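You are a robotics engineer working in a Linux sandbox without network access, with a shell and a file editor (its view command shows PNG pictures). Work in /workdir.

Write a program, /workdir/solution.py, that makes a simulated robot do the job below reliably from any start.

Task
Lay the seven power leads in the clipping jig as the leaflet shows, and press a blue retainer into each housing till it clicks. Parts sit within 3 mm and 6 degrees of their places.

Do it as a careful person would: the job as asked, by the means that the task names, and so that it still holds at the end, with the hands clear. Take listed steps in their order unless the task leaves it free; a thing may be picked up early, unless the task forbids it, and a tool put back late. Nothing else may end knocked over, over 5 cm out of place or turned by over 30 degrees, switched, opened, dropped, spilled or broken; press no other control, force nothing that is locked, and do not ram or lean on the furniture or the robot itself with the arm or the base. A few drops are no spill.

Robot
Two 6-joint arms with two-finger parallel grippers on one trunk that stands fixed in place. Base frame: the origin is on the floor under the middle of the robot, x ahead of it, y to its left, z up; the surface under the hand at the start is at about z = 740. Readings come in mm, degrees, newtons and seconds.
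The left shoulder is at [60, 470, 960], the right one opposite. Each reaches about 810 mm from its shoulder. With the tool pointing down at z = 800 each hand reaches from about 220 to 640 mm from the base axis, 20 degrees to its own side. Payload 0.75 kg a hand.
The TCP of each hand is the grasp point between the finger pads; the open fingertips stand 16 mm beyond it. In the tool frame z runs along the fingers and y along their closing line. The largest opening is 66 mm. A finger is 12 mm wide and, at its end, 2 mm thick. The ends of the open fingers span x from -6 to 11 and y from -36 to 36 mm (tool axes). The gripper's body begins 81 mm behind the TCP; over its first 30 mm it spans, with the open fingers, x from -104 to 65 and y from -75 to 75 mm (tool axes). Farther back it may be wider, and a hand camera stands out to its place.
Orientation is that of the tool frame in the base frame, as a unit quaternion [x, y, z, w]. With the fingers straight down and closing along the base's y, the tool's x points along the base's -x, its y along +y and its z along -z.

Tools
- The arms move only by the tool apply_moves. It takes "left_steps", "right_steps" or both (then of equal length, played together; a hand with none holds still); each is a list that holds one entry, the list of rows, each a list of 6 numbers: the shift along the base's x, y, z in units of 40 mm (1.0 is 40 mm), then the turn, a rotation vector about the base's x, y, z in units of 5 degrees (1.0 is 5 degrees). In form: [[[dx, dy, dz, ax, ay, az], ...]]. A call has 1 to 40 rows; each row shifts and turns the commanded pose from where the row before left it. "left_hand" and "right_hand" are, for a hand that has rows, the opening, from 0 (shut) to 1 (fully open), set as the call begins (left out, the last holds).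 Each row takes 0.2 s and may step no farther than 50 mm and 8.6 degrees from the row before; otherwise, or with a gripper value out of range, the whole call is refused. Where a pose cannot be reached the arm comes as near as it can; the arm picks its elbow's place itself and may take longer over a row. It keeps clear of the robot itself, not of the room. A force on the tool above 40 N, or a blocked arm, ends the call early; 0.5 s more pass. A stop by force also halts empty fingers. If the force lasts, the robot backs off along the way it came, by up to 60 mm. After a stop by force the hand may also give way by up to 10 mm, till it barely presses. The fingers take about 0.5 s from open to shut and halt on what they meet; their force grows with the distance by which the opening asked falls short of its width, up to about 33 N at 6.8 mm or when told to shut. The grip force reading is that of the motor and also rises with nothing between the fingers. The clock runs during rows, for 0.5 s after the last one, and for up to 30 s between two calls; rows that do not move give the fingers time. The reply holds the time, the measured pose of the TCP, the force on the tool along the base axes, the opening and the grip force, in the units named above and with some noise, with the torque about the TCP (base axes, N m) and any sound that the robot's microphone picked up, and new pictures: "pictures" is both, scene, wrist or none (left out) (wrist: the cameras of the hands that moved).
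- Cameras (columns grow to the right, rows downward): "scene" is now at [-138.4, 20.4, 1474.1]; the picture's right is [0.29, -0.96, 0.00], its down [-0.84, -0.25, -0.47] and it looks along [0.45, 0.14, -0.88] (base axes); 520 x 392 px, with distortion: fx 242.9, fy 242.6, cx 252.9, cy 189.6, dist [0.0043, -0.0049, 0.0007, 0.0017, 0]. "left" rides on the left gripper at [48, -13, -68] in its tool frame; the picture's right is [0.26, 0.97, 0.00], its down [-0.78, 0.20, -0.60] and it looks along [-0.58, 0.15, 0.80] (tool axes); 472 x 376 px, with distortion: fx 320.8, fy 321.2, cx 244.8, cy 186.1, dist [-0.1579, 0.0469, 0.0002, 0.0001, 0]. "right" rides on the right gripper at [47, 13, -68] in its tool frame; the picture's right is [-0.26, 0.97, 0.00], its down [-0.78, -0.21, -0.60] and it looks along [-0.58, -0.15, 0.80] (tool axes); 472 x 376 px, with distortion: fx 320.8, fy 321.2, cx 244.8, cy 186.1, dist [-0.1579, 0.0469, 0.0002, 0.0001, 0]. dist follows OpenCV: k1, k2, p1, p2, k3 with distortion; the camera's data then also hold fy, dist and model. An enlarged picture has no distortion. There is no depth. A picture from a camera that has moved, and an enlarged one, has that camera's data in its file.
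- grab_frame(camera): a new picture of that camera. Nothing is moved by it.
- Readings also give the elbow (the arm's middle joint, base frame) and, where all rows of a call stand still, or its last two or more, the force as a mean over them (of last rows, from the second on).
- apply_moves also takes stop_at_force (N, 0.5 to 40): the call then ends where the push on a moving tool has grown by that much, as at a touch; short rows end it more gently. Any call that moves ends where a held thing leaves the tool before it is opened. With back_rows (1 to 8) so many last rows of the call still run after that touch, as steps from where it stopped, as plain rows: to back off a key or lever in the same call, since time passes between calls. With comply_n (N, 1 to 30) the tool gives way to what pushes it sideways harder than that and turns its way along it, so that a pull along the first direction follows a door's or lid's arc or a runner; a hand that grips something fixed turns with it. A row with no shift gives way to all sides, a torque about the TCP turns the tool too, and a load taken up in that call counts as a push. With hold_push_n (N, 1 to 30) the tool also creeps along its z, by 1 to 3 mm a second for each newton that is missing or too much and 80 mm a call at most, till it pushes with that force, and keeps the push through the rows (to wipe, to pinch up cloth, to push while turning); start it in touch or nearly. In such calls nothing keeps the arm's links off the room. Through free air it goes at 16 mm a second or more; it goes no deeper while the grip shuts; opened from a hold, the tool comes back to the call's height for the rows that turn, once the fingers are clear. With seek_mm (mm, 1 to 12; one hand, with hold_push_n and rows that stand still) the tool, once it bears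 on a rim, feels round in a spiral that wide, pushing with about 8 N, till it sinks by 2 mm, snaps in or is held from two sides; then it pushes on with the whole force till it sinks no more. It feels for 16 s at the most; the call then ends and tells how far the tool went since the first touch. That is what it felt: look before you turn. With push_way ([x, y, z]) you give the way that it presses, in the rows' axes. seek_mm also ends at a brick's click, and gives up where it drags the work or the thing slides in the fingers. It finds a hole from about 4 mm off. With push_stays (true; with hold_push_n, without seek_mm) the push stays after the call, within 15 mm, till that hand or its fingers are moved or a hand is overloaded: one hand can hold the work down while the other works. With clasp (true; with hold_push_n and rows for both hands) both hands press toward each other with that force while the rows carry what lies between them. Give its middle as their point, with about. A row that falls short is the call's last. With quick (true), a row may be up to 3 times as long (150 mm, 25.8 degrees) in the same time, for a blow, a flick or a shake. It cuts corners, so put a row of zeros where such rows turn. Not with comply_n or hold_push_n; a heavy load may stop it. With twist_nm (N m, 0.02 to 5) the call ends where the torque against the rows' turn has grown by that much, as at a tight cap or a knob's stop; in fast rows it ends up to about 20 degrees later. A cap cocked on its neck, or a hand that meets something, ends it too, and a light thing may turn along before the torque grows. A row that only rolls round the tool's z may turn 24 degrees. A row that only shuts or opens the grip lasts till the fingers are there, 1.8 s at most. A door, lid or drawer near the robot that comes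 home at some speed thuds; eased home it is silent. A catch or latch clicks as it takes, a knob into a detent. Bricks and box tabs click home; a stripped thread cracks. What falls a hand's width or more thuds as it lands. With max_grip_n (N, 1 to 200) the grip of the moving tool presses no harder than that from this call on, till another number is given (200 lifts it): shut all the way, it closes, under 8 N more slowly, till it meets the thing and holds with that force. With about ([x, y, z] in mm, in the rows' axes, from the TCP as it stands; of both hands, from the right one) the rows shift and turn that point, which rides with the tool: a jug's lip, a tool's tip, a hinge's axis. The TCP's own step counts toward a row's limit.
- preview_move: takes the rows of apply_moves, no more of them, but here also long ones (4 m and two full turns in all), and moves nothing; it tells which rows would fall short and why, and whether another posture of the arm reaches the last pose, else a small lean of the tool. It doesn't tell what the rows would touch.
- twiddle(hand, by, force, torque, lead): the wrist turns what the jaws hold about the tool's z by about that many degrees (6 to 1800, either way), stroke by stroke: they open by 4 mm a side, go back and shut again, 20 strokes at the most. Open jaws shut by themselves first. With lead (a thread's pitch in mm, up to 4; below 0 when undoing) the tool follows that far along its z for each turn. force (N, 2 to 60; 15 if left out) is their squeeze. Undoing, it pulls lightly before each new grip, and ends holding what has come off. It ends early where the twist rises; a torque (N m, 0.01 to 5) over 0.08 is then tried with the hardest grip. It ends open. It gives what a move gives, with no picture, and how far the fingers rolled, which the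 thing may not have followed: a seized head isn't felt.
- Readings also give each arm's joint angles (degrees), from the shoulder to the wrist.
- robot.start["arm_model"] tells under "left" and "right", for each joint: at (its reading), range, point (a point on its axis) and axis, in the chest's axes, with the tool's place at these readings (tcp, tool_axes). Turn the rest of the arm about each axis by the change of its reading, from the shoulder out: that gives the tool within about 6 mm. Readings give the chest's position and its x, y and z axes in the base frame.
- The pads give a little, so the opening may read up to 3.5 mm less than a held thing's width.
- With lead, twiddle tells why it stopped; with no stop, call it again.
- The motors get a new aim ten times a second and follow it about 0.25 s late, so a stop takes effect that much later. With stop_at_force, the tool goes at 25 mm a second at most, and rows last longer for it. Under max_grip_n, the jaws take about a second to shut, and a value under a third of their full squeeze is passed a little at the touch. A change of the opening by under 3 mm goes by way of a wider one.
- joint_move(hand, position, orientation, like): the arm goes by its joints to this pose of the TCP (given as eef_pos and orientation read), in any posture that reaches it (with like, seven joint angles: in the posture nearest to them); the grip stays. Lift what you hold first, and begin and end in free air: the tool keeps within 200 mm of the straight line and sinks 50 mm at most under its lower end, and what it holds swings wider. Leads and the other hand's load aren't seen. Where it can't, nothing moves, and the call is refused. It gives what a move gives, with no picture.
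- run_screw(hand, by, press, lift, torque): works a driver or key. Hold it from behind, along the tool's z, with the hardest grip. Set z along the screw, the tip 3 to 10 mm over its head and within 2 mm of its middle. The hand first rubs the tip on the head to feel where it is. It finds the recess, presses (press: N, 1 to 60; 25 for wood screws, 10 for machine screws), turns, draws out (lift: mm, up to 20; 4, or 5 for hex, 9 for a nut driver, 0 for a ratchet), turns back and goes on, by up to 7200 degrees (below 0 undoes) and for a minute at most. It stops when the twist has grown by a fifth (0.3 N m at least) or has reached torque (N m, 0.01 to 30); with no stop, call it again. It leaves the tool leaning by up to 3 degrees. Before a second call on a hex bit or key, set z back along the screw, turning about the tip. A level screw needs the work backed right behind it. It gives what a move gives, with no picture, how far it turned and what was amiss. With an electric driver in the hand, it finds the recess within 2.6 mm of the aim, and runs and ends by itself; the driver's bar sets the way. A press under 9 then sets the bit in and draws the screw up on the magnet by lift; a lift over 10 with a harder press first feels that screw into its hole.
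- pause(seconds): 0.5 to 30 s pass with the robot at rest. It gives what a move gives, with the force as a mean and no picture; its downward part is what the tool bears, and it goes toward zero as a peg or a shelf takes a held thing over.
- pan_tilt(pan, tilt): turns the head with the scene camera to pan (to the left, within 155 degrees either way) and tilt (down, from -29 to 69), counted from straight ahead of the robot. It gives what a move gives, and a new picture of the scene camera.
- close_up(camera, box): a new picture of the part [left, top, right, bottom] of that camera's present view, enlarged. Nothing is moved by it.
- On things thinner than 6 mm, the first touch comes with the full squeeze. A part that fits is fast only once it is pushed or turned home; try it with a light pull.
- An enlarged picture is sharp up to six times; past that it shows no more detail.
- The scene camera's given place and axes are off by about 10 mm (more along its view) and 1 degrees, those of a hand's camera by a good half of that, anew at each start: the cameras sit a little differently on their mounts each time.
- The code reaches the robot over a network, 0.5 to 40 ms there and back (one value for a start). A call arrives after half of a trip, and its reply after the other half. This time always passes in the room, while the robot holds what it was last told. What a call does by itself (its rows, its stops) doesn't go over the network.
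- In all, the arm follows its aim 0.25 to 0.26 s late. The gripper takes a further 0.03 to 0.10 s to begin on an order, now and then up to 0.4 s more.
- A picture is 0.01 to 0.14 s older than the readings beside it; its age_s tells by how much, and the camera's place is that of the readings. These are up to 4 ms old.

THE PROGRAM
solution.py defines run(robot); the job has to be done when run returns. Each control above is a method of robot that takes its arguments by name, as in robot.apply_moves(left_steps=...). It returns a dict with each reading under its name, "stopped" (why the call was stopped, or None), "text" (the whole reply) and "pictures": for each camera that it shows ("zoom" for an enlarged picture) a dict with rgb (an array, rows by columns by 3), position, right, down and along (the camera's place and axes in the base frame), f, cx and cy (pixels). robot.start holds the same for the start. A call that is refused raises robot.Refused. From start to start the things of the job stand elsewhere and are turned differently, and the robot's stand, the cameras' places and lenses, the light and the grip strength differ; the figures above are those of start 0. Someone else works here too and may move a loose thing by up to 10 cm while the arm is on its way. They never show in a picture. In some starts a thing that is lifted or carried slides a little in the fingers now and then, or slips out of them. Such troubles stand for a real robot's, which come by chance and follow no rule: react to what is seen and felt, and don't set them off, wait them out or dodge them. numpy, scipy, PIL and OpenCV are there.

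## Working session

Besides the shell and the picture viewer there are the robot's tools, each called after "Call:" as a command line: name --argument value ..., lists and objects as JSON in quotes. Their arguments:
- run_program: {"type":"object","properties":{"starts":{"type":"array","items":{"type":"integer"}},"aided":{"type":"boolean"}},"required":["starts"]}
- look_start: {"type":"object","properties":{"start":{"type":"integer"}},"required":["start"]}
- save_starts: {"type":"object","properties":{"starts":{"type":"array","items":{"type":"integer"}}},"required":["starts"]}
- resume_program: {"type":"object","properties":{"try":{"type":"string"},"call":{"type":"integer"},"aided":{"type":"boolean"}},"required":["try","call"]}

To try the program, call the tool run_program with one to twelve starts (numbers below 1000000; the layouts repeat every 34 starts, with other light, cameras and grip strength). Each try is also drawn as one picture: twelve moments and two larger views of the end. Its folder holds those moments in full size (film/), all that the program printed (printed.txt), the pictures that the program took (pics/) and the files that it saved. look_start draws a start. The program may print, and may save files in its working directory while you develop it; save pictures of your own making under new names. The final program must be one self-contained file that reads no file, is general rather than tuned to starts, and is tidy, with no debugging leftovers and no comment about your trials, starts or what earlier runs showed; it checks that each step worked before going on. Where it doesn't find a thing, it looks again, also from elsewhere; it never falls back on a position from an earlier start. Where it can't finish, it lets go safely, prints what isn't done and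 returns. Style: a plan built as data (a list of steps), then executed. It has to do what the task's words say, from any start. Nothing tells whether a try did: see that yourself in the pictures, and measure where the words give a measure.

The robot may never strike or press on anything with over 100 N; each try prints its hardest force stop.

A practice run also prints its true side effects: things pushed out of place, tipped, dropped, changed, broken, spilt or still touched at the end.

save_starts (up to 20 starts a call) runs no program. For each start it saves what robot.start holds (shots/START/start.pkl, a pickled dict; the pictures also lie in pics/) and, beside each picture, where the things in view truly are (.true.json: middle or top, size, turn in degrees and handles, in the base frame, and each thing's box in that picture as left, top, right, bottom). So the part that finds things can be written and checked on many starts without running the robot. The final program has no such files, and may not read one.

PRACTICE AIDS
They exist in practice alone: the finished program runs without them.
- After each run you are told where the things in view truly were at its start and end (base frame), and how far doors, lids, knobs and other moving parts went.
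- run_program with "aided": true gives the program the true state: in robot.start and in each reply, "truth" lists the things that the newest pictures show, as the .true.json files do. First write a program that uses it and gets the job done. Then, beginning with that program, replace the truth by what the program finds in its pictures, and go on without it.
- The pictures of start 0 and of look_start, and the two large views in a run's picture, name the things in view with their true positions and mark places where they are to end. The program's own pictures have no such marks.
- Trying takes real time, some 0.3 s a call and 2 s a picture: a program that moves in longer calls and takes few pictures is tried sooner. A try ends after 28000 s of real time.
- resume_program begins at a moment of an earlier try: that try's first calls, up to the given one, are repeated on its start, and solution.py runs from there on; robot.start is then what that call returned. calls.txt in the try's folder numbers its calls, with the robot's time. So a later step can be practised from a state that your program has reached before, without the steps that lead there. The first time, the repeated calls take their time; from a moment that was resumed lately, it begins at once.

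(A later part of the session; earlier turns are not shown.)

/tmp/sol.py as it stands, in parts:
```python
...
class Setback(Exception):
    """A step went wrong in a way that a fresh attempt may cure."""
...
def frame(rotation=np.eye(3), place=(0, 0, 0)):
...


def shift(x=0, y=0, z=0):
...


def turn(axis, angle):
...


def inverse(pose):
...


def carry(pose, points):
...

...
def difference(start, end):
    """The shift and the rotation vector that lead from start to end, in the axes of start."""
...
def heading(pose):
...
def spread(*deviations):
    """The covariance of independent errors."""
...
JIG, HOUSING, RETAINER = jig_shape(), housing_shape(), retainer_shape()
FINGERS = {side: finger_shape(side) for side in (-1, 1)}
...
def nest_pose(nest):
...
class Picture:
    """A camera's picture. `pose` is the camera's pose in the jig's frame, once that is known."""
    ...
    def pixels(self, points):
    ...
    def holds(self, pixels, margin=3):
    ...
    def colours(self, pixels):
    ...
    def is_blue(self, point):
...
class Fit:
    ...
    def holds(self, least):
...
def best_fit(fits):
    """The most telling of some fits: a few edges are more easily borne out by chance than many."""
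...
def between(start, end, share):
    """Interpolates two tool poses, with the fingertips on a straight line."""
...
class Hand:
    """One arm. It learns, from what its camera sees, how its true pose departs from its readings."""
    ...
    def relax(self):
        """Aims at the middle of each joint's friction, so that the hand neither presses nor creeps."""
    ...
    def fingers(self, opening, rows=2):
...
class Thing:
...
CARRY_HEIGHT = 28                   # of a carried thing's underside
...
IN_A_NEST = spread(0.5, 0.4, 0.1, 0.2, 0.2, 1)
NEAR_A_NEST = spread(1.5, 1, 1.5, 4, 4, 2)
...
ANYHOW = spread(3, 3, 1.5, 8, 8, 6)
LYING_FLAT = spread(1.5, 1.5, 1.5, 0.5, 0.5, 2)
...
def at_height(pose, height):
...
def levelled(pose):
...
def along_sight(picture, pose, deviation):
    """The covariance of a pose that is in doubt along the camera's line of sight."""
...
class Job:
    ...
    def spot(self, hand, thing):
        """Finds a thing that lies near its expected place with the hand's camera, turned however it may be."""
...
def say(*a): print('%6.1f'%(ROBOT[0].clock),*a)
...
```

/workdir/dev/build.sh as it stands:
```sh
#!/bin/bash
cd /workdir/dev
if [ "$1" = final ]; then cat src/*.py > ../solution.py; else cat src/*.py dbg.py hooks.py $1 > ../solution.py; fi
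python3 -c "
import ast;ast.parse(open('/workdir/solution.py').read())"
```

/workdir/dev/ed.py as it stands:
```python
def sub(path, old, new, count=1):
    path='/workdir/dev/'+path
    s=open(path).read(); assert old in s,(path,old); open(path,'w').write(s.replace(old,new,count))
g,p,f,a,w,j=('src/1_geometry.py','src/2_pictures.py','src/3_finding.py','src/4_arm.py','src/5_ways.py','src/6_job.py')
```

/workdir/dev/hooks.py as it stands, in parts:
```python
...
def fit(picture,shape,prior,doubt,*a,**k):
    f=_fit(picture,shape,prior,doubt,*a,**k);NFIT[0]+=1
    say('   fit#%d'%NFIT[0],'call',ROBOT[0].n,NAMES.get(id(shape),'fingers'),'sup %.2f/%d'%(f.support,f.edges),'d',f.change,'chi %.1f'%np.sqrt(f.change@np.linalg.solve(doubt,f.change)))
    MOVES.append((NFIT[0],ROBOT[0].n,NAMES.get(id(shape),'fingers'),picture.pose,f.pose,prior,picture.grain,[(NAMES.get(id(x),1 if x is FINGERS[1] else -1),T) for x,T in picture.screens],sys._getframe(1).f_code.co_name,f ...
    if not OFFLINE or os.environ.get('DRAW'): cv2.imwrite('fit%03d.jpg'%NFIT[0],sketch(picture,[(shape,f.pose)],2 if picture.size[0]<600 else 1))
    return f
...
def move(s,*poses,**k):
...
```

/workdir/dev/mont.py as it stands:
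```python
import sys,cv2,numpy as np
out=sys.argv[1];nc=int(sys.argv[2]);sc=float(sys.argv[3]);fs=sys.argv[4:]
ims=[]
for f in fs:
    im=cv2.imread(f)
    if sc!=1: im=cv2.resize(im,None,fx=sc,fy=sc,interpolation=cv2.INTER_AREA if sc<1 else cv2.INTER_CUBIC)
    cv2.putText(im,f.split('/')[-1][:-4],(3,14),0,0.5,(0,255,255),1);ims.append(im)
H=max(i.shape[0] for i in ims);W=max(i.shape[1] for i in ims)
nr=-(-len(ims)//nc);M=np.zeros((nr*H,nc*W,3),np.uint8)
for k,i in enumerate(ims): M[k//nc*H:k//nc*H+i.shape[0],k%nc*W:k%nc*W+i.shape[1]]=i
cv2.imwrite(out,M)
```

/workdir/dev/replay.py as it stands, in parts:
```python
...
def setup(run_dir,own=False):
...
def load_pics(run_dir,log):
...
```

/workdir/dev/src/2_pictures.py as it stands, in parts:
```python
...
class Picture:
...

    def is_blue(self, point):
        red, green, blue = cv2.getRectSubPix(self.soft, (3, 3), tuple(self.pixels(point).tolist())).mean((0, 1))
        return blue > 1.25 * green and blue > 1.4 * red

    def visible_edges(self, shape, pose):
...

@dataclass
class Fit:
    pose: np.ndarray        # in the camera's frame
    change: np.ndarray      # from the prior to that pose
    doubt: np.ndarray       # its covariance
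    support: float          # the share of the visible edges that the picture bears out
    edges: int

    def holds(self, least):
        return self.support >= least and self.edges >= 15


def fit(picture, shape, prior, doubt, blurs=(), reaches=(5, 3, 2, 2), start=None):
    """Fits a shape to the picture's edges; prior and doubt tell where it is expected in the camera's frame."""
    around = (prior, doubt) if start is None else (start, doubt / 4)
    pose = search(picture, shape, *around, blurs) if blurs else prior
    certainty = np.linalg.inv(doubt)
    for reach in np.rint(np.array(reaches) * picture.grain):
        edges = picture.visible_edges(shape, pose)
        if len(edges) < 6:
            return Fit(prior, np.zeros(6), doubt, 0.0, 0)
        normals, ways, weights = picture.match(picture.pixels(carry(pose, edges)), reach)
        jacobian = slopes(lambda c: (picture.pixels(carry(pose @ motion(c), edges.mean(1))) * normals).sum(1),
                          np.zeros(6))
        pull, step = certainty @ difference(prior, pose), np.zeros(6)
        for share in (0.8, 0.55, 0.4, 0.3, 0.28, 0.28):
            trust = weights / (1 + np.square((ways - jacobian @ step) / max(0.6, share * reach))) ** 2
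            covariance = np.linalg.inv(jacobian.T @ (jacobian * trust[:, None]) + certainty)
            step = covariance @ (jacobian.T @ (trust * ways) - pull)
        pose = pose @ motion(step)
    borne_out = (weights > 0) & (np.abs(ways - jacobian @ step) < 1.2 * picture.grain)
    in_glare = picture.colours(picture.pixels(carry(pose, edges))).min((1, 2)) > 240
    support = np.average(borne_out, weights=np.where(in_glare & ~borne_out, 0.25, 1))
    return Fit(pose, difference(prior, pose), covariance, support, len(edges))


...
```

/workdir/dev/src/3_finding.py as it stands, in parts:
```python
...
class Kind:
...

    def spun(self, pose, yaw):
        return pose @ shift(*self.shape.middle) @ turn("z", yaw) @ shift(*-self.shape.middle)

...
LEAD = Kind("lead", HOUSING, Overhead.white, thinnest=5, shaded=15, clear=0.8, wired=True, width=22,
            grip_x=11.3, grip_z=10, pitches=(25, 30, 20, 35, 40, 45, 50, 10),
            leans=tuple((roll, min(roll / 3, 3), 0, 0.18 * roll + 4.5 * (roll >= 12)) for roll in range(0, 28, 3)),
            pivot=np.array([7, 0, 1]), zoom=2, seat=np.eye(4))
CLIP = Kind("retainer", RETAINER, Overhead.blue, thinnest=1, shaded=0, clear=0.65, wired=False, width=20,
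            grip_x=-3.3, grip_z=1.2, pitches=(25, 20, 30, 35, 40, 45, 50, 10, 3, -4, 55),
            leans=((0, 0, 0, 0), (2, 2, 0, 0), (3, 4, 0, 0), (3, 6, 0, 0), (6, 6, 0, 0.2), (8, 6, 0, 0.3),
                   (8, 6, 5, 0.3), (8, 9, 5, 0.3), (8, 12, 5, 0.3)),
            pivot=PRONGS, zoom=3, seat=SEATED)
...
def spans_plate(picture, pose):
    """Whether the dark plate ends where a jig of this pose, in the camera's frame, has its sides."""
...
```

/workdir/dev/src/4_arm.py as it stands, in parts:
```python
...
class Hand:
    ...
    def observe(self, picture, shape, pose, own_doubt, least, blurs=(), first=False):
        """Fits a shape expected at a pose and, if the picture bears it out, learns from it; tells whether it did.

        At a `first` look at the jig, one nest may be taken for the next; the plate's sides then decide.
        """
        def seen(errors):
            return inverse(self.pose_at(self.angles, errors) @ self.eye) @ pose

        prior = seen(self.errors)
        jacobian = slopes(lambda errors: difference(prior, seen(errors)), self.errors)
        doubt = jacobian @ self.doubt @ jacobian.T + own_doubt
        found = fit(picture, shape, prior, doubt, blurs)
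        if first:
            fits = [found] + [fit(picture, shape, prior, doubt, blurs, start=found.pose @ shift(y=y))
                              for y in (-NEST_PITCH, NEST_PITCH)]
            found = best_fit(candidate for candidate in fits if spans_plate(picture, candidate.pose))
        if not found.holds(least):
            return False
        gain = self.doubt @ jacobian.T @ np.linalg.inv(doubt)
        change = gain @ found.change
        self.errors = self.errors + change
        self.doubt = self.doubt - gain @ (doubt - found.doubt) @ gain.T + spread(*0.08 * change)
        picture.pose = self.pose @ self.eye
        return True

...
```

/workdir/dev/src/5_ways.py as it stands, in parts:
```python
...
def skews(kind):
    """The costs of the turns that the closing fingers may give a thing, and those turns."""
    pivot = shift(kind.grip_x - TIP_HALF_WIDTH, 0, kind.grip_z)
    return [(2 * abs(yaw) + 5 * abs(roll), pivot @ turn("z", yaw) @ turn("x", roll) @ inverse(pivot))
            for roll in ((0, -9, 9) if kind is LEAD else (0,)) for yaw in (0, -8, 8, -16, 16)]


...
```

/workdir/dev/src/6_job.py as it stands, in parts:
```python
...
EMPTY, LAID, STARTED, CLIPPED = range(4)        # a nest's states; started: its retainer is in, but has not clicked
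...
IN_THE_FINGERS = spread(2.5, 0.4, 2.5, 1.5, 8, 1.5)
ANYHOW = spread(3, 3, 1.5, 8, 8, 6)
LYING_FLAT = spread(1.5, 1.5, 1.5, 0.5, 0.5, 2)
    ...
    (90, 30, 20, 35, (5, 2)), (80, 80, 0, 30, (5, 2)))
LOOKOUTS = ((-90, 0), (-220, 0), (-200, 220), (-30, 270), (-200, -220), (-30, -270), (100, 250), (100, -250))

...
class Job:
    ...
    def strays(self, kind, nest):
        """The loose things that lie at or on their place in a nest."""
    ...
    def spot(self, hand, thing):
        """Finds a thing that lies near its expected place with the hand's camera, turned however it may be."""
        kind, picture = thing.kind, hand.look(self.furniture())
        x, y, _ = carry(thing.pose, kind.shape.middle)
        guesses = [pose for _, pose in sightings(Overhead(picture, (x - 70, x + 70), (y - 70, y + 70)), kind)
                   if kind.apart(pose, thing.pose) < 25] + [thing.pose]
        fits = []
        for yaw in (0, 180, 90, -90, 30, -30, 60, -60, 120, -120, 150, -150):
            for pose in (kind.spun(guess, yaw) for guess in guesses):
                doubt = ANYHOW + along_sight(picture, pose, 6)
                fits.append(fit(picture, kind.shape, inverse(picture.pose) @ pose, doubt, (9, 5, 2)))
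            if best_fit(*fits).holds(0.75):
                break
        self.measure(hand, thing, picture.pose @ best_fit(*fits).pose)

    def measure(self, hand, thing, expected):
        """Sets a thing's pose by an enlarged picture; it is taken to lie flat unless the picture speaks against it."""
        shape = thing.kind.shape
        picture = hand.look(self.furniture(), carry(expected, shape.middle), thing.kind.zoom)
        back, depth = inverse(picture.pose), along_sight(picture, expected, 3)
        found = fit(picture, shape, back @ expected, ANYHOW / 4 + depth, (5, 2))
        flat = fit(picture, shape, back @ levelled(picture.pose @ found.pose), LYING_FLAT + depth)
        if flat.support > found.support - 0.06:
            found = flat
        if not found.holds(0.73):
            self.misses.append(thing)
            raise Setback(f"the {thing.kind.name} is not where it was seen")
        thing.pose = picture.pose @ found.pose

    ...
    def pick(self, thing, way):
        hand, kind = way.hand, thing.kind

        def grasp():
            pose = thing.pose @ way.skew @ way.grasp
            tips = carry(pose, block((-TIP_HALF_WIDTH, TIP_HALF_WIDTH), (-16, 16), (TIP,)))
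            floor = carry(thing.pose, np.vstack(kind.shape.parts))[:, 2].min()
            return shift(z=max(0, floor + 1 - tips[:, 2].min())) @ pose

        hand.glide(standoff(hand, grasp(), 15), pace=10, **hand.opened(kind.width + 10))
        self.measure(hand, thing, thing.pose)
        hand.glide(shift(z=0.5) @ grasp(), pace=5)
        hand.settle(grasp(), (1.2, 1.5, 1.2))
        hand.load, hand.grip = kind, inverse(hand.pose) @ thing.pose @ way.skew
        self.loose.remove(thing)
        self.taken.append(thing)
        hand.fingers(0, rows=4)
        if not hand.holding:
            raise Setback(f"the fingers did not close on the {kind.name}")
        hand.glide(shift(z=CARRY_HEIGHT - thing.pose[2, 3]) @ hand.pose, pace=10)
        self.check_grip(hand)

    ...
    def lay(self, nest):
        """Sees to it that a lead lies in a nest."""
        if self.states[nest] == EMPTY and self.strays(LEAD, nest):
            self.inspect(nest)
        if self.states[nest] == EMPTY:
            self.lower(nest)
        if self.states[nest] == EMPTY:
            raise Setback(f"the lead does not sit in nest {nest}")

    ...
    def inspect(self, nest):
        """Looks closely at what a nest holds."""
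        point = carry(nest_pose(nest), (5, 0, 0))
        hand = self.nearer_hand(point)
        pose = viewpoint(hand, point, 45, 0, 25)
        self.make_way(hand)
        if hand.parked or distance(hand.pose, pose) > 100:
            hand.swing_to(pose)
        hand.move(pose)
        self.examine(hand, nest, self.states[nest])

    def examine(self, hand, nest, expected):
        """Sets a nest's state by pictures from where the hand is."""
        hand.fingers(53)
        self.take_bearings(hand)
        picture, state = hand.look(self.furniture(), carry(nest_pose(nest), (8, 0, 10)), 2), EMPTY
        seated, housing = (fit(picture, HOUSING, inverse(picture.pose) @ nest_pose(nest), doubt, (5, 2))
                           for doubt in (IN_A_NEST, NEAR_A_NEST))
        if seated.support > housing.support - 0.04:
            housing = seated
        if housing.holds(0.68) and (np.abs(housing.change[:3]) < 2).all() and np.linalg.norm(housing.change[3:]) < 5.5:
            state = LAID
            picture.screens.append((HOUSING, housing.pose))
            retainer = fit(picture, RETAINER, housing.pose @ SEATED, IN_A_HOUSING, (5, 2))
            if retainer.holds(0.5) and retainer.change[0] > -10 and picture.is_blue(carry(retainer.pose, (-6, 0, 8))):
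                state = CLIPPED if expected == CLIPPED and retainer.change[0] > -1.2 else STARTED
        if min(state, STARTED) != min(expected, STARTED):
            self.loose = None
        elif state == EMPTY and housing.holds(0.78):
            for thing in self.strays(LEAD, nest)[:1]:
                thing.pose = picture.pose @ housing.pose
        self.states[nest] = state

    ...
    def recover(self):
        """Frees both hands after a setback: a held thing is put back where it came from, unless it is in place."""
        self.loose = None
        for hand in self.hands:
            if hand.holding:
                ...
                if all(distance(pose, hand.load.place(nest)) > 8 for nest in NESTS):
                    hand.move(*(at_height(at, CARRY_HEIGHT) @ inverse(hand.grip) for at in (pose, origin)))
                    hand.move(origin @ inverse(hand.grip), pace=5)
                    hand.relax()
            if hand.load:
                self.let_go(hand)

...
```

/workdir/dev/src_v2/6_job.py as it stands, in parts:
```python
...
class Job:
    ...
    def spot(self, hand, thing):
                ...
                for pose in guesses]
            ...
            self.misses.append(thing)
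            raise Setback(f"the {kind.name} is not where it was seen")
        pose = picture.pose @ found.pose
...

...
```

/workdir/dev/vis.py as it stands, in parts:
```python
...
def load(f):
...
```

```bash
cd /workdir/dev; cat > /tmp/e.py <<'E'
from ed import *
sub(p,'''    def is_blue(self, point):
        red, green, blue = cv2.getRectSubPix(self.soft, (3, 3), tuple(self.pixels(point).tolist())).mean((0, 1))
        return blue > 1.25 * green and blue > 1.4 * red
''','''    def is_blue(self, points):
        red, green, blue = self.colours(self.pixels(points[None]))[0].T
        return ((blue > 1.18 * green) & (blue > 1.35 * red)).all()
''')
sub(f,'''    def spun(self, pose, yaw):''','''    def locate(self, picture, expected, doubt, blurs=()):
        """Fits its shape near a pose of the jig's frame. Edges alone may mislead: a retainer also has to be blue."""
        found = fit(picture, self.shape, inverse(picture.pose) @ expected, doubt, blurs)
        if self is CLIP and not picture.is_blue(carry(found.pose, ((-4, -5, 4), (-4, 5, 4)))):
            found.support = 0.0
        return found

    def spun(self, pose, yaw):''')
sub(j,'''            for pose in (kind.spun(guess, yaw) for guess in guesses):
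                doubt = ANYHOW + along_sight(picture, pose, 6)
                fits.append(fit(picture, kind.shape, inverse(picture.pose) @ pose, doubt, (9, 5, 2)))
            if best_fit(*fits).holds(0.75):
                break
        self.measure(hand, thing, picture.pose @ best_fit(*fits).pose)
''','''            for pose in (kind.spun(guess, yaw) for guess in guesses):
                fits.append(kind.locate(picture, pose, ANYHOW + along_sight(picture, pose, 6), (9, 5, 2)))
            if best_fit(fits).holds(0.82):
                break
        self.measure(hand, thing, picture.pose @ best_fit(fits).pose if best_fit(fits).holds(0.4) else thing.pose)
''')
sub(j,'''        shape = thing.kind.shape
        picture = hand.look(self.furniture(), carry(expected, shape.middle), thing.kind.zoom)
        back, depth = inverse(picture.pose), along_sight(picture, expected, 3)
        found = fit(picture, shape, back @ expected, ANYHOW / 4 + depth, (5, 2))
        flat = fit(picture, shape, back @ levelled(picture.pose @ found.pose), LYING_FLAT + depth)
''','''        kind = thing.kind
        picture = hand.look(self.furniture(), carry(expected, kind.shape.middle), kind.zoom)
        depth = along_sight(picture, expected, 3)
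        found = kind.locate(picture, expected, ANYHOW / 4 + depth, (5, 2))
        flat = kind.locate(picture, levelled(picture.pose @ found.pose), LYING_FLAT + depth)
''')
sub(j,'''f"the {thing.kind.name} is not where it was seen"''','''f"the {kind.name} is not where it was seen"''')
sub(j,'''        seated, housing = (fit(picture, HOUSING, inverse(picture.pose) @ nest_pose(nest), doubt, (5, 2))
                           for doubt in (IN_A_NEST, NEAR_A_NEST))
''','''        seated, housing = (LEAD.locate(picture, nest_pose(nest), doubt, (5, 2)) for doubt in (IN_A_NEST, NEAR_A_NEST))
''')
sub(j,'''picture.is_blue(carry(retainer.pose, (-6, 0, 8)))''','''picture.is_blue(carry(retainer.pose, [(-6, 0, 8)]))''')
sub(j,'''        hand.load, hand.grip = kind, inverse(hand.pose) @ thing.pose @ way.skew
''','''        thing.pose = thing.pose @ way.skew
        hand.load, hand.grip = kind, inverse(hand.pose) @ thing.pose
''')
sub(j,'''                    hand.move(*(at_height(at, CARRY_HEIGHT) @ inverse(hand.grip) for at in (pose, origin)))
                    hand.move(origin @ inverse(hand.grip), pace=5)
                    hand.relax()
''','''                    with suppress(Setback):
                        hand.move(*(at_height(at, CARRY_HEIGHT) @ inverse(hand.grip) for at in (pose, origin)))
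                    with suppress(Setback):
                        hand.move(at_height(hand.pose @ hand.grip, origin[2, 3]) @ inverse(hand.grip), pace=5)
                        hand.relax()
''')
E
PYTHONPATH=. python3 /tmp/e.py; ./build.sh; sed -i "s/sys._getframe(1).f_code.co_name/sys._getframe(1+(sys._getframe(1).f_code.co_name=='locate')).f_code.co_name/" hooks.py
cat > t_spot.py <<'E'
"""reruns spot's first picture on recorded runs, and compares with the next good measurement"""
import sys,glob,pickle,numpy as np,replay,time
for d in sys.argv[1:]:
    g=replay.setup(d);globals().update({k:v for k,v in g.items() if not k.startswith('__')});g['fit']=g['_fit'];g['sightings']=g['_sight']
    start,log=pickle.load(open(d+'/log.pkl','rb'));replay.load_pics(d,log)
    log=[l for l in log if not isinstance(l[2],str)]
    R=pickle.load(open(d+'/fits.pkl','rb'));res=[];done=set()
    for i,r in enumerate(R):
        if r[8]!='spot' or r[1] in done: continue
        done.add(r[1]);m=next(x for x in R[i:] if x[8]=='measure');c=[x for x in R[i:] if x[1]==r[1]]
        T=m[3]@m[4];kind=LEAD if r[2]=='hou' else CLIP
        if len(c)<=3 and max(x[9] for x in c)>0.82: continue
        p=Picture(next(iter(log[r[1]-1][2]['pictures'].values())));p.pose=r[3]
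        p.screens=[(FINGERS[s] if s in(1,-1) else {'hou':HOUSING,'ret':RETAINER}[s],P) for s,P in r[7]]
        class H:
            def look(s,*a): return p
        class J:
            def furniture(s): return []
            def measure(s,h,t,e): s.e=e
        exp=[x for x in c if abs(heading(inverse(c[0][3]@c[0][5])@x[3]@x[5]))<60][:3]
        job=J();t0=time.time();Job.spot(job,H(),Thing(kind,r[3]@c[min(len(c)-1,1)][5]))
        res.append('%s#%d old %.2f/%.2f %s new %s %.0fs'%(r[2],r[0],max(x[9] for x in c),m[9],difference(np.eye(4),T).round(),difference(np.eye(4),job.e).round(),time.time()-t0))
    print(d[-11:],*res,sep='\n  ')
E
python3 t_spot.py ../runs/025_* ../runs/023_start8
```

```text
025_start10
  hou#13 old 0.81/0.96 [-77. 304.  -8.   0.  -0. -10.] new [-77. 304.  -8.   0.  -1. -10.] 8s
025_start38
025_start42
025_start45
  hou#76 old 0.62/0.45 [ -67. -271.   -5.   28.   -7.  165.] new [ -89. -265.   -1.    6.    9. -160.] 3s
025_start76
  ret#145 old 0.80/0.89 [-221.  -29.    6.   13.   13.   85.] new [-215.   -5.    5.  -14.   13.  -92.] 7s
  ret#153 old 0.79/0.86 [-221.   -7.    7.   -9.   -3.    0.] new [-219.  -18.    9.    2.  -27. -176.] 1s
  ret#180 old 0.84/0.93 [-211.   -7.   -1.    1.   -1.   85.] new [-210.   -8.   -1.   -0.    1.   85.] 2s
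/025_start8
  hou#52 old 0.81/0.86 [ 34. 203.  -8.  -0.  -0. -16.] new [ 34. 203.  -7.  -0.  -0. -16.] 8s
  ret#144 old 0.86/0.66 [-216.  -29.    7.   13.   12.   84.] new [-217.  -11.    7.   11.   15.   80.] 2s
/023_start8
  hou#78 old 0.82/0.84 [-79. 187.  -8.   0.  -0.  -4.] new [-79. 187.  -8.   0.  -1.  -4.] 8s
  hou#91 old 0.82/0.91 [  55. -240.   -8.    0.   -1.    7.] new [  55. -240.   -8.   -1.    2.    5.] 4s
  ret#181 old 0.80/0.96 [-212.   15.    2.    0.    0.   -6.] new [-211.   15.    2.    1.   -4.   -5.] 3s
```

```bash
cd /workdir/dev; cat > /tmp/e.py <<'E'
from ed import *
s=open('src/2_pictures.py').read()
old=s[s.index('@dataclass\nclass Fit'):s.index('def fit(')]
sub(p,old,'''@dataclass
class Fit:
    pose: np.ndarray        # in the camera's frame
    change: np.ndarray      # from the prior to that pose
    doubt: np.ndarray       # its covariance
    support: float = 0.0    # the share of the visible edges that the picture bears out
    edges: int = 0
    surprise: float = 0.0   # the square of the change, in standard deviations

    def holds(self, least):
        return self.support >= least and self.edges >= 15

    @property
    def merit(self):
        """The support, less what chance may add to it where the edges are few or the pose is far-fetched."""
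        return self.support - self.edges ** -0.5 - 0.01 * self.surprise if self.holds(0) else 0.0


''')
sub(p,"Fit(prior, np.zeros(6), doubt, 0.0, 0)","Fit(prior, np.zeros(6), doubt)")
s=open('src/2_pictures.py').read()
old=s[s.index('    return Fit(pose, difference(prior, pose), covariance'):]
sub(p,old,'''    change = difference(prior, pose)
    return Fit(pose, change, covariance, support, len(edges), change @ certainty @ change)
''')
sub(a,'''            found = best_fit(candidate for candidate in fits if spans_plate(picture, candidate.pose))
        if not found.holds(least):
''','''            found = max(fits, key=lambda candidate: candidate.support + spans_plate(picture, candidate.pose))
        if not found.holds(least) or first and not spans_plate(picture, found.pose):
''')
sub(j,'''                fits.append(kind.locate(picture, pose, ANYHOW + along_sight(picture, pose, 6), (9, 5, 2)))
            if best_fit(fits).holds(0.82):
                break
        self.measure(hand, thing, picture.pose @ best_fit(fits).pose if best_fit(fits).holds(0.4) else thing.pose)
''','''                fits.append(kind.locate(picture, pose, ANYHOW + along_sight(picture, pose, 6), (9, 5, 2)))
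            best = max(fits, key=lambda found: found.merit)
            if best.merit > 0.7:
                break
        self.measure(hand, thing, picture.pose @ best.pose)
''')
sub(j,"ANYHOW = spread(3, 3, 1.5, 8, 8, 6)","ANYHOW = spread(3.5, 3.5, 1.5, 7, 7, 9)")
E
PYTHONPATH=. python3 /tmp/e.py; ./build.sh; python3 t_spot.py ../runs/025_start{76,8,45} ../runs/023_start8 ../runs/024_start3{4,6}
```

```text
025_start76
  ret#145 old 0.80/0.89 [-221.  -29.    6.   13.   13.   85.] new [-225.  -11.    8.   -2.   18.  -14.] 7s
  ret#153 old 0.79/0.86 [-221.   -7.    7.   -9.   -3.    0.] new [-219.   -6.    1.   -0.    1.   84.] 6s
  ret#180 old 0.84/0.93 [-211.   -7.   -1.    1.   -1.   85.] new [-210.   -8.   -1.   -0.    0.   85.] 2s
/025_start8
  hou#52 old 0.81/0.86 [ 34. 203.  -8.  -0.  -0. -16.] new [ 34. 203.  -7.  -0.  -0. -16.] 1s
  ret#144 old 0.86/0.66 [-216.  -29.    7.   13.   12.   84.] new [-209.   -7.    2.   -0.   -3.   90.] 7s
025_start45
  hou#76 old 0.62/0.45 [ -67. -271.   -5.   28.   -7.  165.] new [-123. -279.   -3.    2.   -5.   13.] 3s
/023_start8
  hou#78 old 0.82/0.84 [-79. 187.  -8.   0.  -0.  -4.] new [-79. 187.  -8.   0.  -1.  -4.] 1s
  hou#91 old 0.82/0.91 [  55. -240.   -8.    0.   -1.    7.] new [  55. -240.   -8.   -1.   -1.    5.] 0s
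  ret#181 old 0.80/0.96 [-212.   15.    2.    0.    0.   -6.] new [-212.   15.    2.    0.    1.   -6.] 6s
024_start34
  hou#25 old 0.73/0.88 [-36.  41.   2. -13.  -0.  -1.] new [-36.  40.   3. -13.  -0.  -2.] 4s
  hou#60 old 0.80/0.90 [-37.  41.   2. -13.   0.  -1.] new [-36.  41.   2. -13.  -0.  -1.] 4s
  hou#84 old 0.70/0.92 [-38.  41.   2. -13.  -0.  -1.] new [-37.  40.   2. -13.  -1.  -1.] 1s
  hou#107 old 0.79/0.95 [-36.  41.   0.   0.  -0.  -0.] new [-37.  40.   0.  -0.  -1.  -0.] 1s
  hou#132 old 0.73/0.91 [-37.  40.   3. -13.  -0.  -1.] new [-36.  40.   3. -13.  -1.  -1.] 4s
  hou#167 old 0.75/0.92 [-36.  40.   2. -13.  -0.  -1.] new [-36.  40.   2. -13.  -1.  -2.] 4s
  hou#254 old 0.80/0.90 [-37.  40.   2. -13.  -1.  -1.] new [-37.  40.   2. -13.  -1.  -2.] 4s
  hou#290 old 0.79/0.96 [-36.  41.  -0.   0.  -1.   0.] new [-37.  40.  -0.   0.  -1.  -0.] 1s
  hou#417 old 0.58/0.65 [-25.  52.  -6. -17.  15. -32.] new [-11.  62.  -6.  -2.  -7. -83.] 4s
  hou#431 old 0.60/0.62 [-26.  52.  -7. -20.  18. -31.] new [  -7.   38.    4.  -11.  -11. -175.] 4s
024_start36
  hou#74 old 0.78/0.91 [-36.  40.  -0.   0.  -0.  -1.] new [-36.  40.  -0.   0.  -1.  -1.] 1s
  hou#87 old 0.76/0.93 [-36.  40.  -0.  -0.  -0.  -1.] new [-36.  40.  -0.   0.  -0.  -1.] 1s
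  hou#200 old 0.81/0.94 [-36.  40.   0.  -0.  -1.   0.] new [-36.  40.   0.   0.  -1.   0.] 1s
  hou#236 old 0.79/0.94 [-33.  37.   9.   0. -11.  -1.] new [-33.  37.   9.   1. -11.  -1.] 4s
  hou#274 old 0.77/0.96 [-36.  40.  -0.   0.  -5.  -0.] new [-36.  40.   0.   0.  -5.  -0.] 1s
  hou#313 old 0.79/0.98 [-36.  41.  -0.  -0.  -4.  -1.] new [-36.  40.   0.   0.  -4.  -1.] 1s
  hou#337 old 0.77/0.98 [-36.  41.  -1.   0.  -3.  -1.] new [-36.  40.  -0.   0.  -3.  -1.] 1s
  hou#350 old 0.75/0.62 [-23.  42.  -7.   3.  22.  20.] new [-36.  40.   0.   1.  -4.   1.] 1s
```

```bash
cd /workdir/runs/024_start34; grep -B16 'fit#417' printed.txt | cut -c1-170; python3 ../../dev/mont.py /tmp/m.png 3 0.6 fit415.jpg fit416.jpg fit429.jpg; grep RESULT ../024_*/printed.txt | awk '{k=$4 $5 $6 $7; n[k]++; s[k]+=$8} END {for (k in n) print k, s[k]"/"n[k]}' | sort | tr '\n' ' '
```

```text
 937.2   mv l tip [-31.4  43.3  28.8] err [ 0.4 -0.3  0.7] b [-0.1 -0.5  0.6] F [-5.  1.  4.] w 20.8 held [-39.8  39.2  16.6 -20.9   0.5  -2.9]
 938.2   mv l tip [-29.1  43.7  24.8] err [-0.7  0.1 -0.3] b [ 0.1 -0.7  0.9] F [-5.  2.  4.] w 20.8 held [-37.5  39.6  12.7 -20.9   0.5  -2.9]
 939.5   mv l tip [-27.7  43.4  16.3] err [ 0.4 -0.2  1.7] b [-0.3 -0.5  0.8] F [-10.   4.   7.] w 20.8 held [-36.1  39.3   4.1 -21.    0.6  -2.8]
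 943.7   mv l tip [-53.8  55.5  42.6] err [1.5 0.9 0.1] b [-0.3 -0.5  0.8] F [ 5. -3. -7.] w 30.9
 944.8    fit#414 call 846 jig sup 0.89/439 d [ 0.07  0.2  -0.3   0.03  0.02  0.02] chi 0.8
 944.8    fit#415 call 847 hou sup 0.45/130 d [ 0.06  0.83 -0.01 -0.06  0.    0.96] chi 2.3
 944.8    fit#416 call 847 hou sup 0.59/126 d [-0.53  0.09  2.02 -5.83  0.36 -0.91] chi 2.1
 944.8 examined 1 0 EXPECTED 1
 944.8 RESULT (21, 3, 2.5, 0) 0 416
 944.8 survey call 847
 947.1   mv l tip [-53.5  54.9  80.2] err [-0.  -0.4  0.2] b [ 0.6 -0.   0.9] F [ 6. -3. -6.] w 52.8
 949.4    sight lead 0.97(-79,-231,-9) 0.97(-75,-311,8) 0.96(-67,-185,-4) 0.96(48,-295,-17) 0.95(-143,267,-4) 0.95(-9,307,-30) 0.80(-33,39,0) 0.60(-96,381,125)
 949.4    sight retainer 0.88(-198,66,-5) 0.87(-230,-91,-9) 0.87(-222,-51,-11) 0.87(-206,28,-13) 0.86(-214,-12,-7) 0.86(-245,-168,-19) 0.85(-238,-130,-9)
 949.4 approach left lead [-33.  39.   0.   0.   0.   0.] cost 0.0 grasp [  0. -50.   0.] skew 0 end [-36.  40.   3. -18.   0.  -3.]  stretch 457 424 call 856
 955.4   mv l tip [-58.9  40.5  43.3] err [0.5 1.1 0.6] b [0. 0. 0.] F [-4.  4.  4.] w 52.8
 955.4    sight lead
 955.4    fit#417 call 859 hou sup 0.51/105 d [-6.98 -3.06  5.88 -9.09  2.97  2.79] chi 2.4
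(15,3,0,0) 1/7 (15,3,0,4.5) 6/6 (15,3,2.5,0) 1/6 (15,3,2.5,4.5) 7/7 (18,3,0,0) 2/4 (18,3,0,4.5) 6/6 (18,3,2.5,0) 3/6 (18,3,2.5,4.5) 5/5 (21,3,0,0) 3/6 (21,3,0,4.5) 4/5 (21,3,2.5,0) 3/6 (21,3,2.5,4.5) 6/7 (24,3,0,0) 6/7 (24,3,0,4.5) 6/6 (24,3,2.5,0) 5/6 (24,3,2.5,4.5) 6/6 
```

View /tmp/m.png

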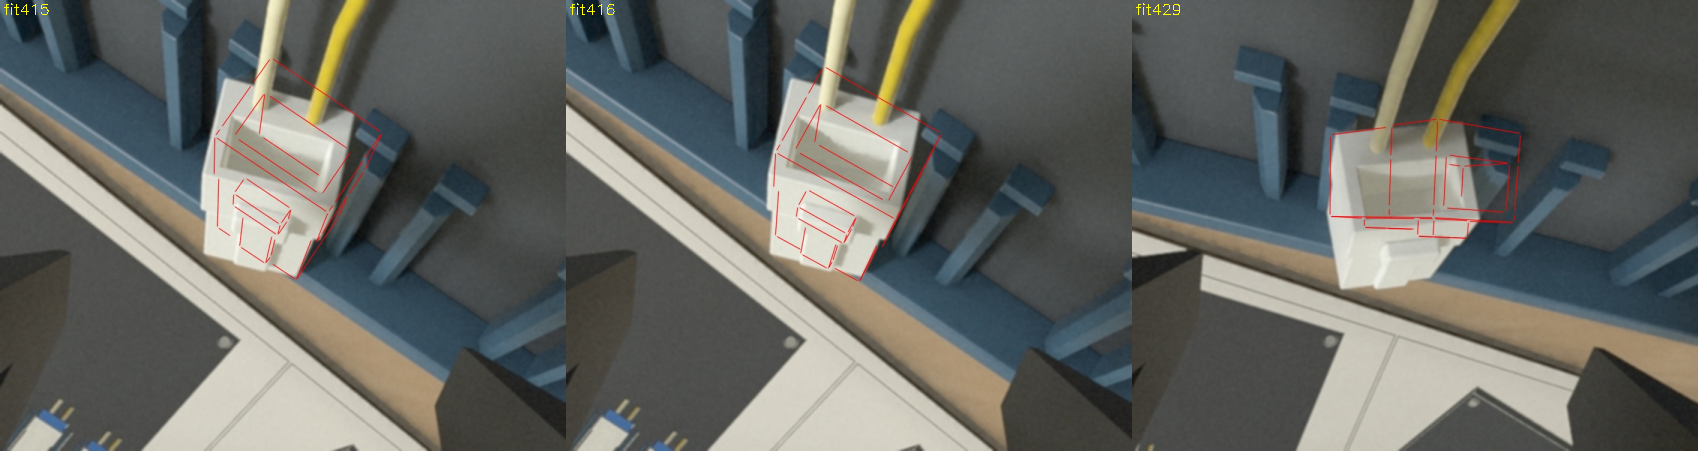

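```bash
cd /workdir/dev; cat > t_slide.py <<'E'
import sys,glob,pickle,numpy as np
from scipy.spatial.transform import Rotation as Ro
for d in sys.argv[1:]:
    try: R=pickle.load(open(d+'/fits.pkl','rb'))
    except Exception: continue
    out=[];n=0
    for i,r in enumerate(R):
        if r[8]!='check_grip': continue
        n+=1;D=np.linalg.inv(r[5])@r[4];t=D[:3,3];a=Ro.from_matrix(D[:3,:3]).as_rotvec(degrees=True)
        first=R[i-1][8]=='measure'
        if np.linalg.norm(t)>(3.5 if first else 1.5) or abs(a[1])>(6 if first else 4) or r[9]<0.7: out.append('%s%s#%d %.2f %s %.0f'%('F'*first,r[2],r[0],r[9],t.round(1),a[1]))
    print(d[-11:],n,'|'.join(out))
E
python3 t_slide.py ../runs/02[0-5]_* | cut -c1-330; grep -h -i 'slip\|left the\|leaves' ../runs/*/printed.txt | head
```

```text
/020_start0 43 
020_start13 37 
/020_start5 40 
/020_start6 37 hou#21 0.98 [ 1.7  0.1 -3. ] -6
/021_start1 37 ret#125 0.98 [-0.2  0.3 -1.8] 1
021_start10 37 hou#33 0.99 [ 0.9  0.1 -1.7] -4|Fhou#86 0.64 [-0.3 -0.1  0. ] 8|hou#88 0.96 [0.  0.  0.5] -8
021_start14 57 ret#125 0.92 [-0.5  0.2 -2.9] 2|Fret#170 0.68 [-5.3 -0.5  5.2] 6|ret#172 0.83 [ 2.2 -0.3  2.9] 23|ret#174 0.61 [ 3.2 -0.6 -3.2] -33
/021_start2 39 
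/021_start3 39 
/021_start4 35 hou#71 0.96 [ 0.6 -0.  -3. ] -3
/021_start7 35 hou#44 0.97 [ 1.7  0.1 -4.2] -7
/021_start8 25 
022_start11 25 
022_start12 35 ret#144 0.98 [-0.3  0.3 -2.2] 1
022_start14 41 hou#123 0.99 [ 1.5 -0.  -2.4] -5
022_start15 39 hou#25 0.95 [-0.   0.2 -1.5] -1|ret#164 0.98 [ 0.5  0.2 -1.5] 1|ret#182 1.00 [-0.4  0.2 -2.9] 2|ret#214 1.00 [-1.2  0.3 -2.6] 1
022_start16 35 ret#179 1.00 [ 1.4  0.5 -0.8] -1
022_start17 35 Fret#131 1.00 [ 3.9 -0.2  0.6] 1
022_start18 37 ret#194 0.94 [ 0.1 -0.1  0.5] -5
022_start19 35 hou#88 0.94 [ 0.4  0.  -1.6] -2|ret#210 1.00 [-1.1  0.3 -2.2] 2
/022_start4 39 hou#63 0.98 [ 1.  -0.1 -2.5] -3
/022_start9 41 
023_start42 37 hou#22 0.94 [ 0.6  0.3 -3.8] -3|hou#48 0.84 [-2.3  0.3  1.2] 10
023_start44 30 hou#64 0.95 [ 0.2  0.1 -2.7] -2|ret#177 1.00 [ 0.1  0.1 -1.5] 1
/023_start8 40 
024_start10 62 
024_start34 60 hou#389 0.93 [ 0.4 -0.  -3. ] -2
024_start36 62 Fhou#43 0.92 [ 1.2  0.6 -2.9] -7
024_start38 58 hou#239 0.77 [-0.1  0.1 -2.3] -2|hou#480 0.84 [ 0.2  0.1 -5.2] -4
025_start10 37 hou#81 0.88 [ 0.4  0.  -2.3] -2
025_start38 40 ret#147 1.00 [ 0.2  0.5 -3.2] 1
025_start42 37 hou#80 0.67 [ 0.8  0.6 -0.6] 7
025_start45 42 
025_start76 41 hou#35 0.94 [ 0.1  0.1 -2.1] -2|ret#195 0.94 [ 0.1  0.2 -1.9] 0
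/025_start8 37 hou#60 0.90 [ 0.1 -0.1 -1.9] -1|ret#181 0.96 [-0.3  0.2 -3. ] 4
 501.4   !! stopped in row 7 (right hand) the held thing left the tool; the commanded pose is now the measured one
 501.4   !! stopped stopped in row 7 (right hand): the held thing left the tool; the commanded pose is now the measured one
clip: the right hand was stopped: stopped in row 7 (right hand): the held thing left the tool; the commanded pose is now the measured one
```

```bash
cd /workdir/runs; f=$(grep -l 'left the tool' */printed.txt); echo $f; grep -B14 -A12 -m1 'left the tool' $f | cut -c1-190
```

```text
016_start5/printed.txt
 489.1   mv r tip [ -57.4 -111.4   13.3] err [-14.66   8.56  -2.56] F [-24. -18.   8.] w 19.0 held [ -54.3 -111.4    3.9   -0.2    0.7    0.9]
 490.7   mv r tip [ -58.8 -121.3   15.6] err [ 0.93 -1.34 -1.01] F [ 6. 16. -6.] w 19.0 held [ -55.5 -121.4    6.3   -0.6   -0.3    0.3]
 490.7    fit#131 call 408 jig sup 0.72/85 d [ 0.12  0.08  0.39  0.04 -0.04  0.01] chi 0.7
 490.7    fit#132 call 408 ret sup 0.86/56 d [-1.18 -0.19  0.17  0.83  0.7  -0.66] chi 0.6
 490.7    fit#133 call 408 hou sup 0.63/46 d [ 0.08 -0.68  0.24 -0.06 -0.06 -1.01] chi 2.2
 490.7    seen [ -36.24 -120.56    0.05    0.03   -0.     -0.94]
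 492.2   mv r tip [ -58.  -119.3   14. ] err [-4.83  0.29 -1.6 ] F [-21. -18.   5.] w 19.0 held [ -56.  -119.7    4.9   -0.2    0.9   -0.2]
 493.2   mv r tip [ -58.3 -118.2   11.4] err [-5.06  1.47 -4.29] F [-7.  5.  5.] w 19.0 held [ -56.1 -118.5    2.2    0.     0.4    0. ]
 494.1   mv r tip [ -58.1 -118.    13.3] err [-4.85  1.66 -2.34] F [-11.  -3.  -5.] w 19.0 held [ -56.  -118.3    4.1   -0.     0.7   -0. ]
 495.0   mv r tip [ -58.  -118.    13.3] err [-4.8   1.61 -2.39] F [-1. 17. -6.] w 19.0 held [ -55.8 -118.4    4.1    0.1    0.2    0.1]
 496.0   mv r tip [ -58.  -117.6   14.1] err [-4.82  2.05 -1.59] F [-20. -17.   3.] w 19.0 held [ -55.9 -117.9    4.9    0.1    0.4   -0.1]
 496.9   mv r tip [ -57.7 -117.2   13.7] err [-4.49  2.44 -1.93] F [-5. 14. -5.] w 19.0 held [ -55.5 -117.6    4.6    0.     0.1    0.1]
 497.9   mv r tip [ -57.9 -116.8   13.9] err [-4.73  2.86 -1.78] F [-6.  8. -5.] w 19.0 held [ -55.8 -117.1    4.7    0.1    0.3    0.4]
 498.8   mv r tip [ -58.  -116.5   14. ] err [-4.75  3.11 -1.67] F [-20. -16.   4.] w 19.0 held [ -55.8 -116.9    4.8    0.2    0.2    0.1]
 501.4   !! stopped in row 7 (right hand) the held thing left the tool; the commanded pose is now the measured one
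 501.4   !! stopped stopped in row 7 (right hand): the held thing left the tool; the commanded pose is now the measured one
clip: the right hand was stopped: stopped in row 7 (right hand): the held thing left the tool; the commanded pose is now the measured one
 501.4 recover call 417
 504.6   mv r tip [ -27.8 -149.7   59.3] err [2.76 3.03 7.91] F [ 9. 14. -5.] w 34.0
 504.6 clip -3 call 419
 504.6 insert -3 call 419
 504.6 survey call 419
 506.0   mv r tip [ -26.2 -146.7   86.3] err [1.6  3.04 6.26] F [ 0.  1. -4.] w 34.0
 509.2    sight lead 0.96(-35,-80,0) 0.95(-35,0,0) 0.95(-35,41,0) 0.94(-35,82,-2) 0.94(-35,-39,-2) 0.94(-35,120,0) 0.63(-33,-120,2)
 509.2    sight retainer 0.77(-62,-96,64) 0.74(-245,-100,4) 0.73(-245,-60,6) 0.72(-246,-20,6) 0.70(-248,20,6) 0.68(-248,60,6) 0.55(-31,-119,2)
 509.2 approach right retainer [-62. -96.   0.   0.   0.  64.] cost 4.4 grasp [  0. -45.   0.] skew 0 end [ -36. -120.    6.    0.    0.    0.]  stretch 537 582 call 428
 514.2   mv r tip [ -79.6 -131.6   30.9] err [-1.41 -2.76 -5.61] F [-6. -5.  4.] w 53.0
```

```bash
cd /workdir/dev; cat > /tmp/e.py <<'E'
from ed import *
sub(j,'''        elif state == EMPTY and housing.holds(0.78):
            for thing in self.strays(LEAD, nest)[:1]:
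                thing.pose = picture.pose @ housing.pose
''','')
sub(j,'''        if self.states[nest] == EMPTY and self.strays(LEAD, nest):
            self.inspect(nest)
''','''        if self.states[nest] == EMPTY and self.strays(LEAD, nest):
            hand = self.inspect(nest)
            if self.states[nest] == EMPTY:
                with suppress(Setback):
                    self.spot(hand, self.strays(LEAD, nest)[0])
''')
sub(j,'''        """Looks closely at what a nest holds."""''','''        """Looks closely at what a nest holds; tells which hand did."""''')
sub(j,'''        self.examine(hand, nest, self.states[nest])
''','''        self.examine(hand, nest, self.states[nest])
        return hand
''')
sub(j,'''        for yaw in (0, 180, 90, -90, 30, -30, 60, -60, 120, -120, 150, -150):
            for pose in (kind.spun(guess, yaw) for guess in guesses):
''','''        for yaw, roll in SEARCH_TURNS:
            for pose in (shift(z=abs(roll) / 6) @ kind.spun(guess, yaw, roll) for guess in guesses):
''')
sub(j,'''LOOKOUTS = ''','''SEARCH_TURNS = ([(0, 0), (0, 18), (0, -18), (180, 0)]         # yaw and roll
                + [(sign * yaw, 0) for yaw in (90, 30, 60, 120, 150) for sign in (1, -1)])
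LOOKOUTS = ''')
sub(f,'''    def spun(self, pose, yaw):
        return pose @ shift(*self.shape.middle) @ turn("z", yaw) @ shift(*-self.shape.middle)
''','''    def spun(self, pose, yaw, roll=0):
        return pose @ shift(*self.shape.middle) @ turn("z", yaw) @ turn("x", roll) @ shift(*-self.shape.middle)
''')
sub(w,"((0, -9, 9) if kind is LEAD else (0,))","((0, -9, 9, -18, 18) if kind is LEAD else (0,))")
E
PYTHONPATH=. python3 /tmp/e.py
cat > x_slip.py <<'E'
RNG=[None];DROPS=[0]
_glide=Hand.glide
def glide(s,*poses,**k):
    if RNG[0] is None: RNG[0]=np.random.default_rng(int(abs(s.robot.start['left_eef_pos'][0])*10))
    r=RNG[0];caller=sys._getframe(1).f_code.co_name
    chance={'fetch':0.3,'pick':0.08,'lower':0.05,'insert':0.04}.get(caller,0)
    if s.holding and r.random()<chance and DROPS[0]<8:
        DROPS[0]+=1
        i=r.integers(1,len(poses)) if len(poses)>1 else 0
        a=poses[i-1] if i else s.pose
        _glide(s,*poses[:i],between(a,poses[i],r.uniform(0.3,1)),**k)
        say('!! DROP',caller,s.load.name,difference(np.eye(4),s.pose@s.grip).round())
        s.fingers(s.load.width+3,rows=3);s.fingers(0,rows=3)
        raise Setback('slip')
    _glide(s,*poses,**k)
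Hand.glide=glide
E
./build.sh x_slip.py; grep -n "attempts" src/6_job.py
```

```text
459:def execute(job, steps, attempts=4):
460:    """Runs each step till it works or its attempts are used up; tells whether all of them worked."""
463:        for _ in range(attempts):
```

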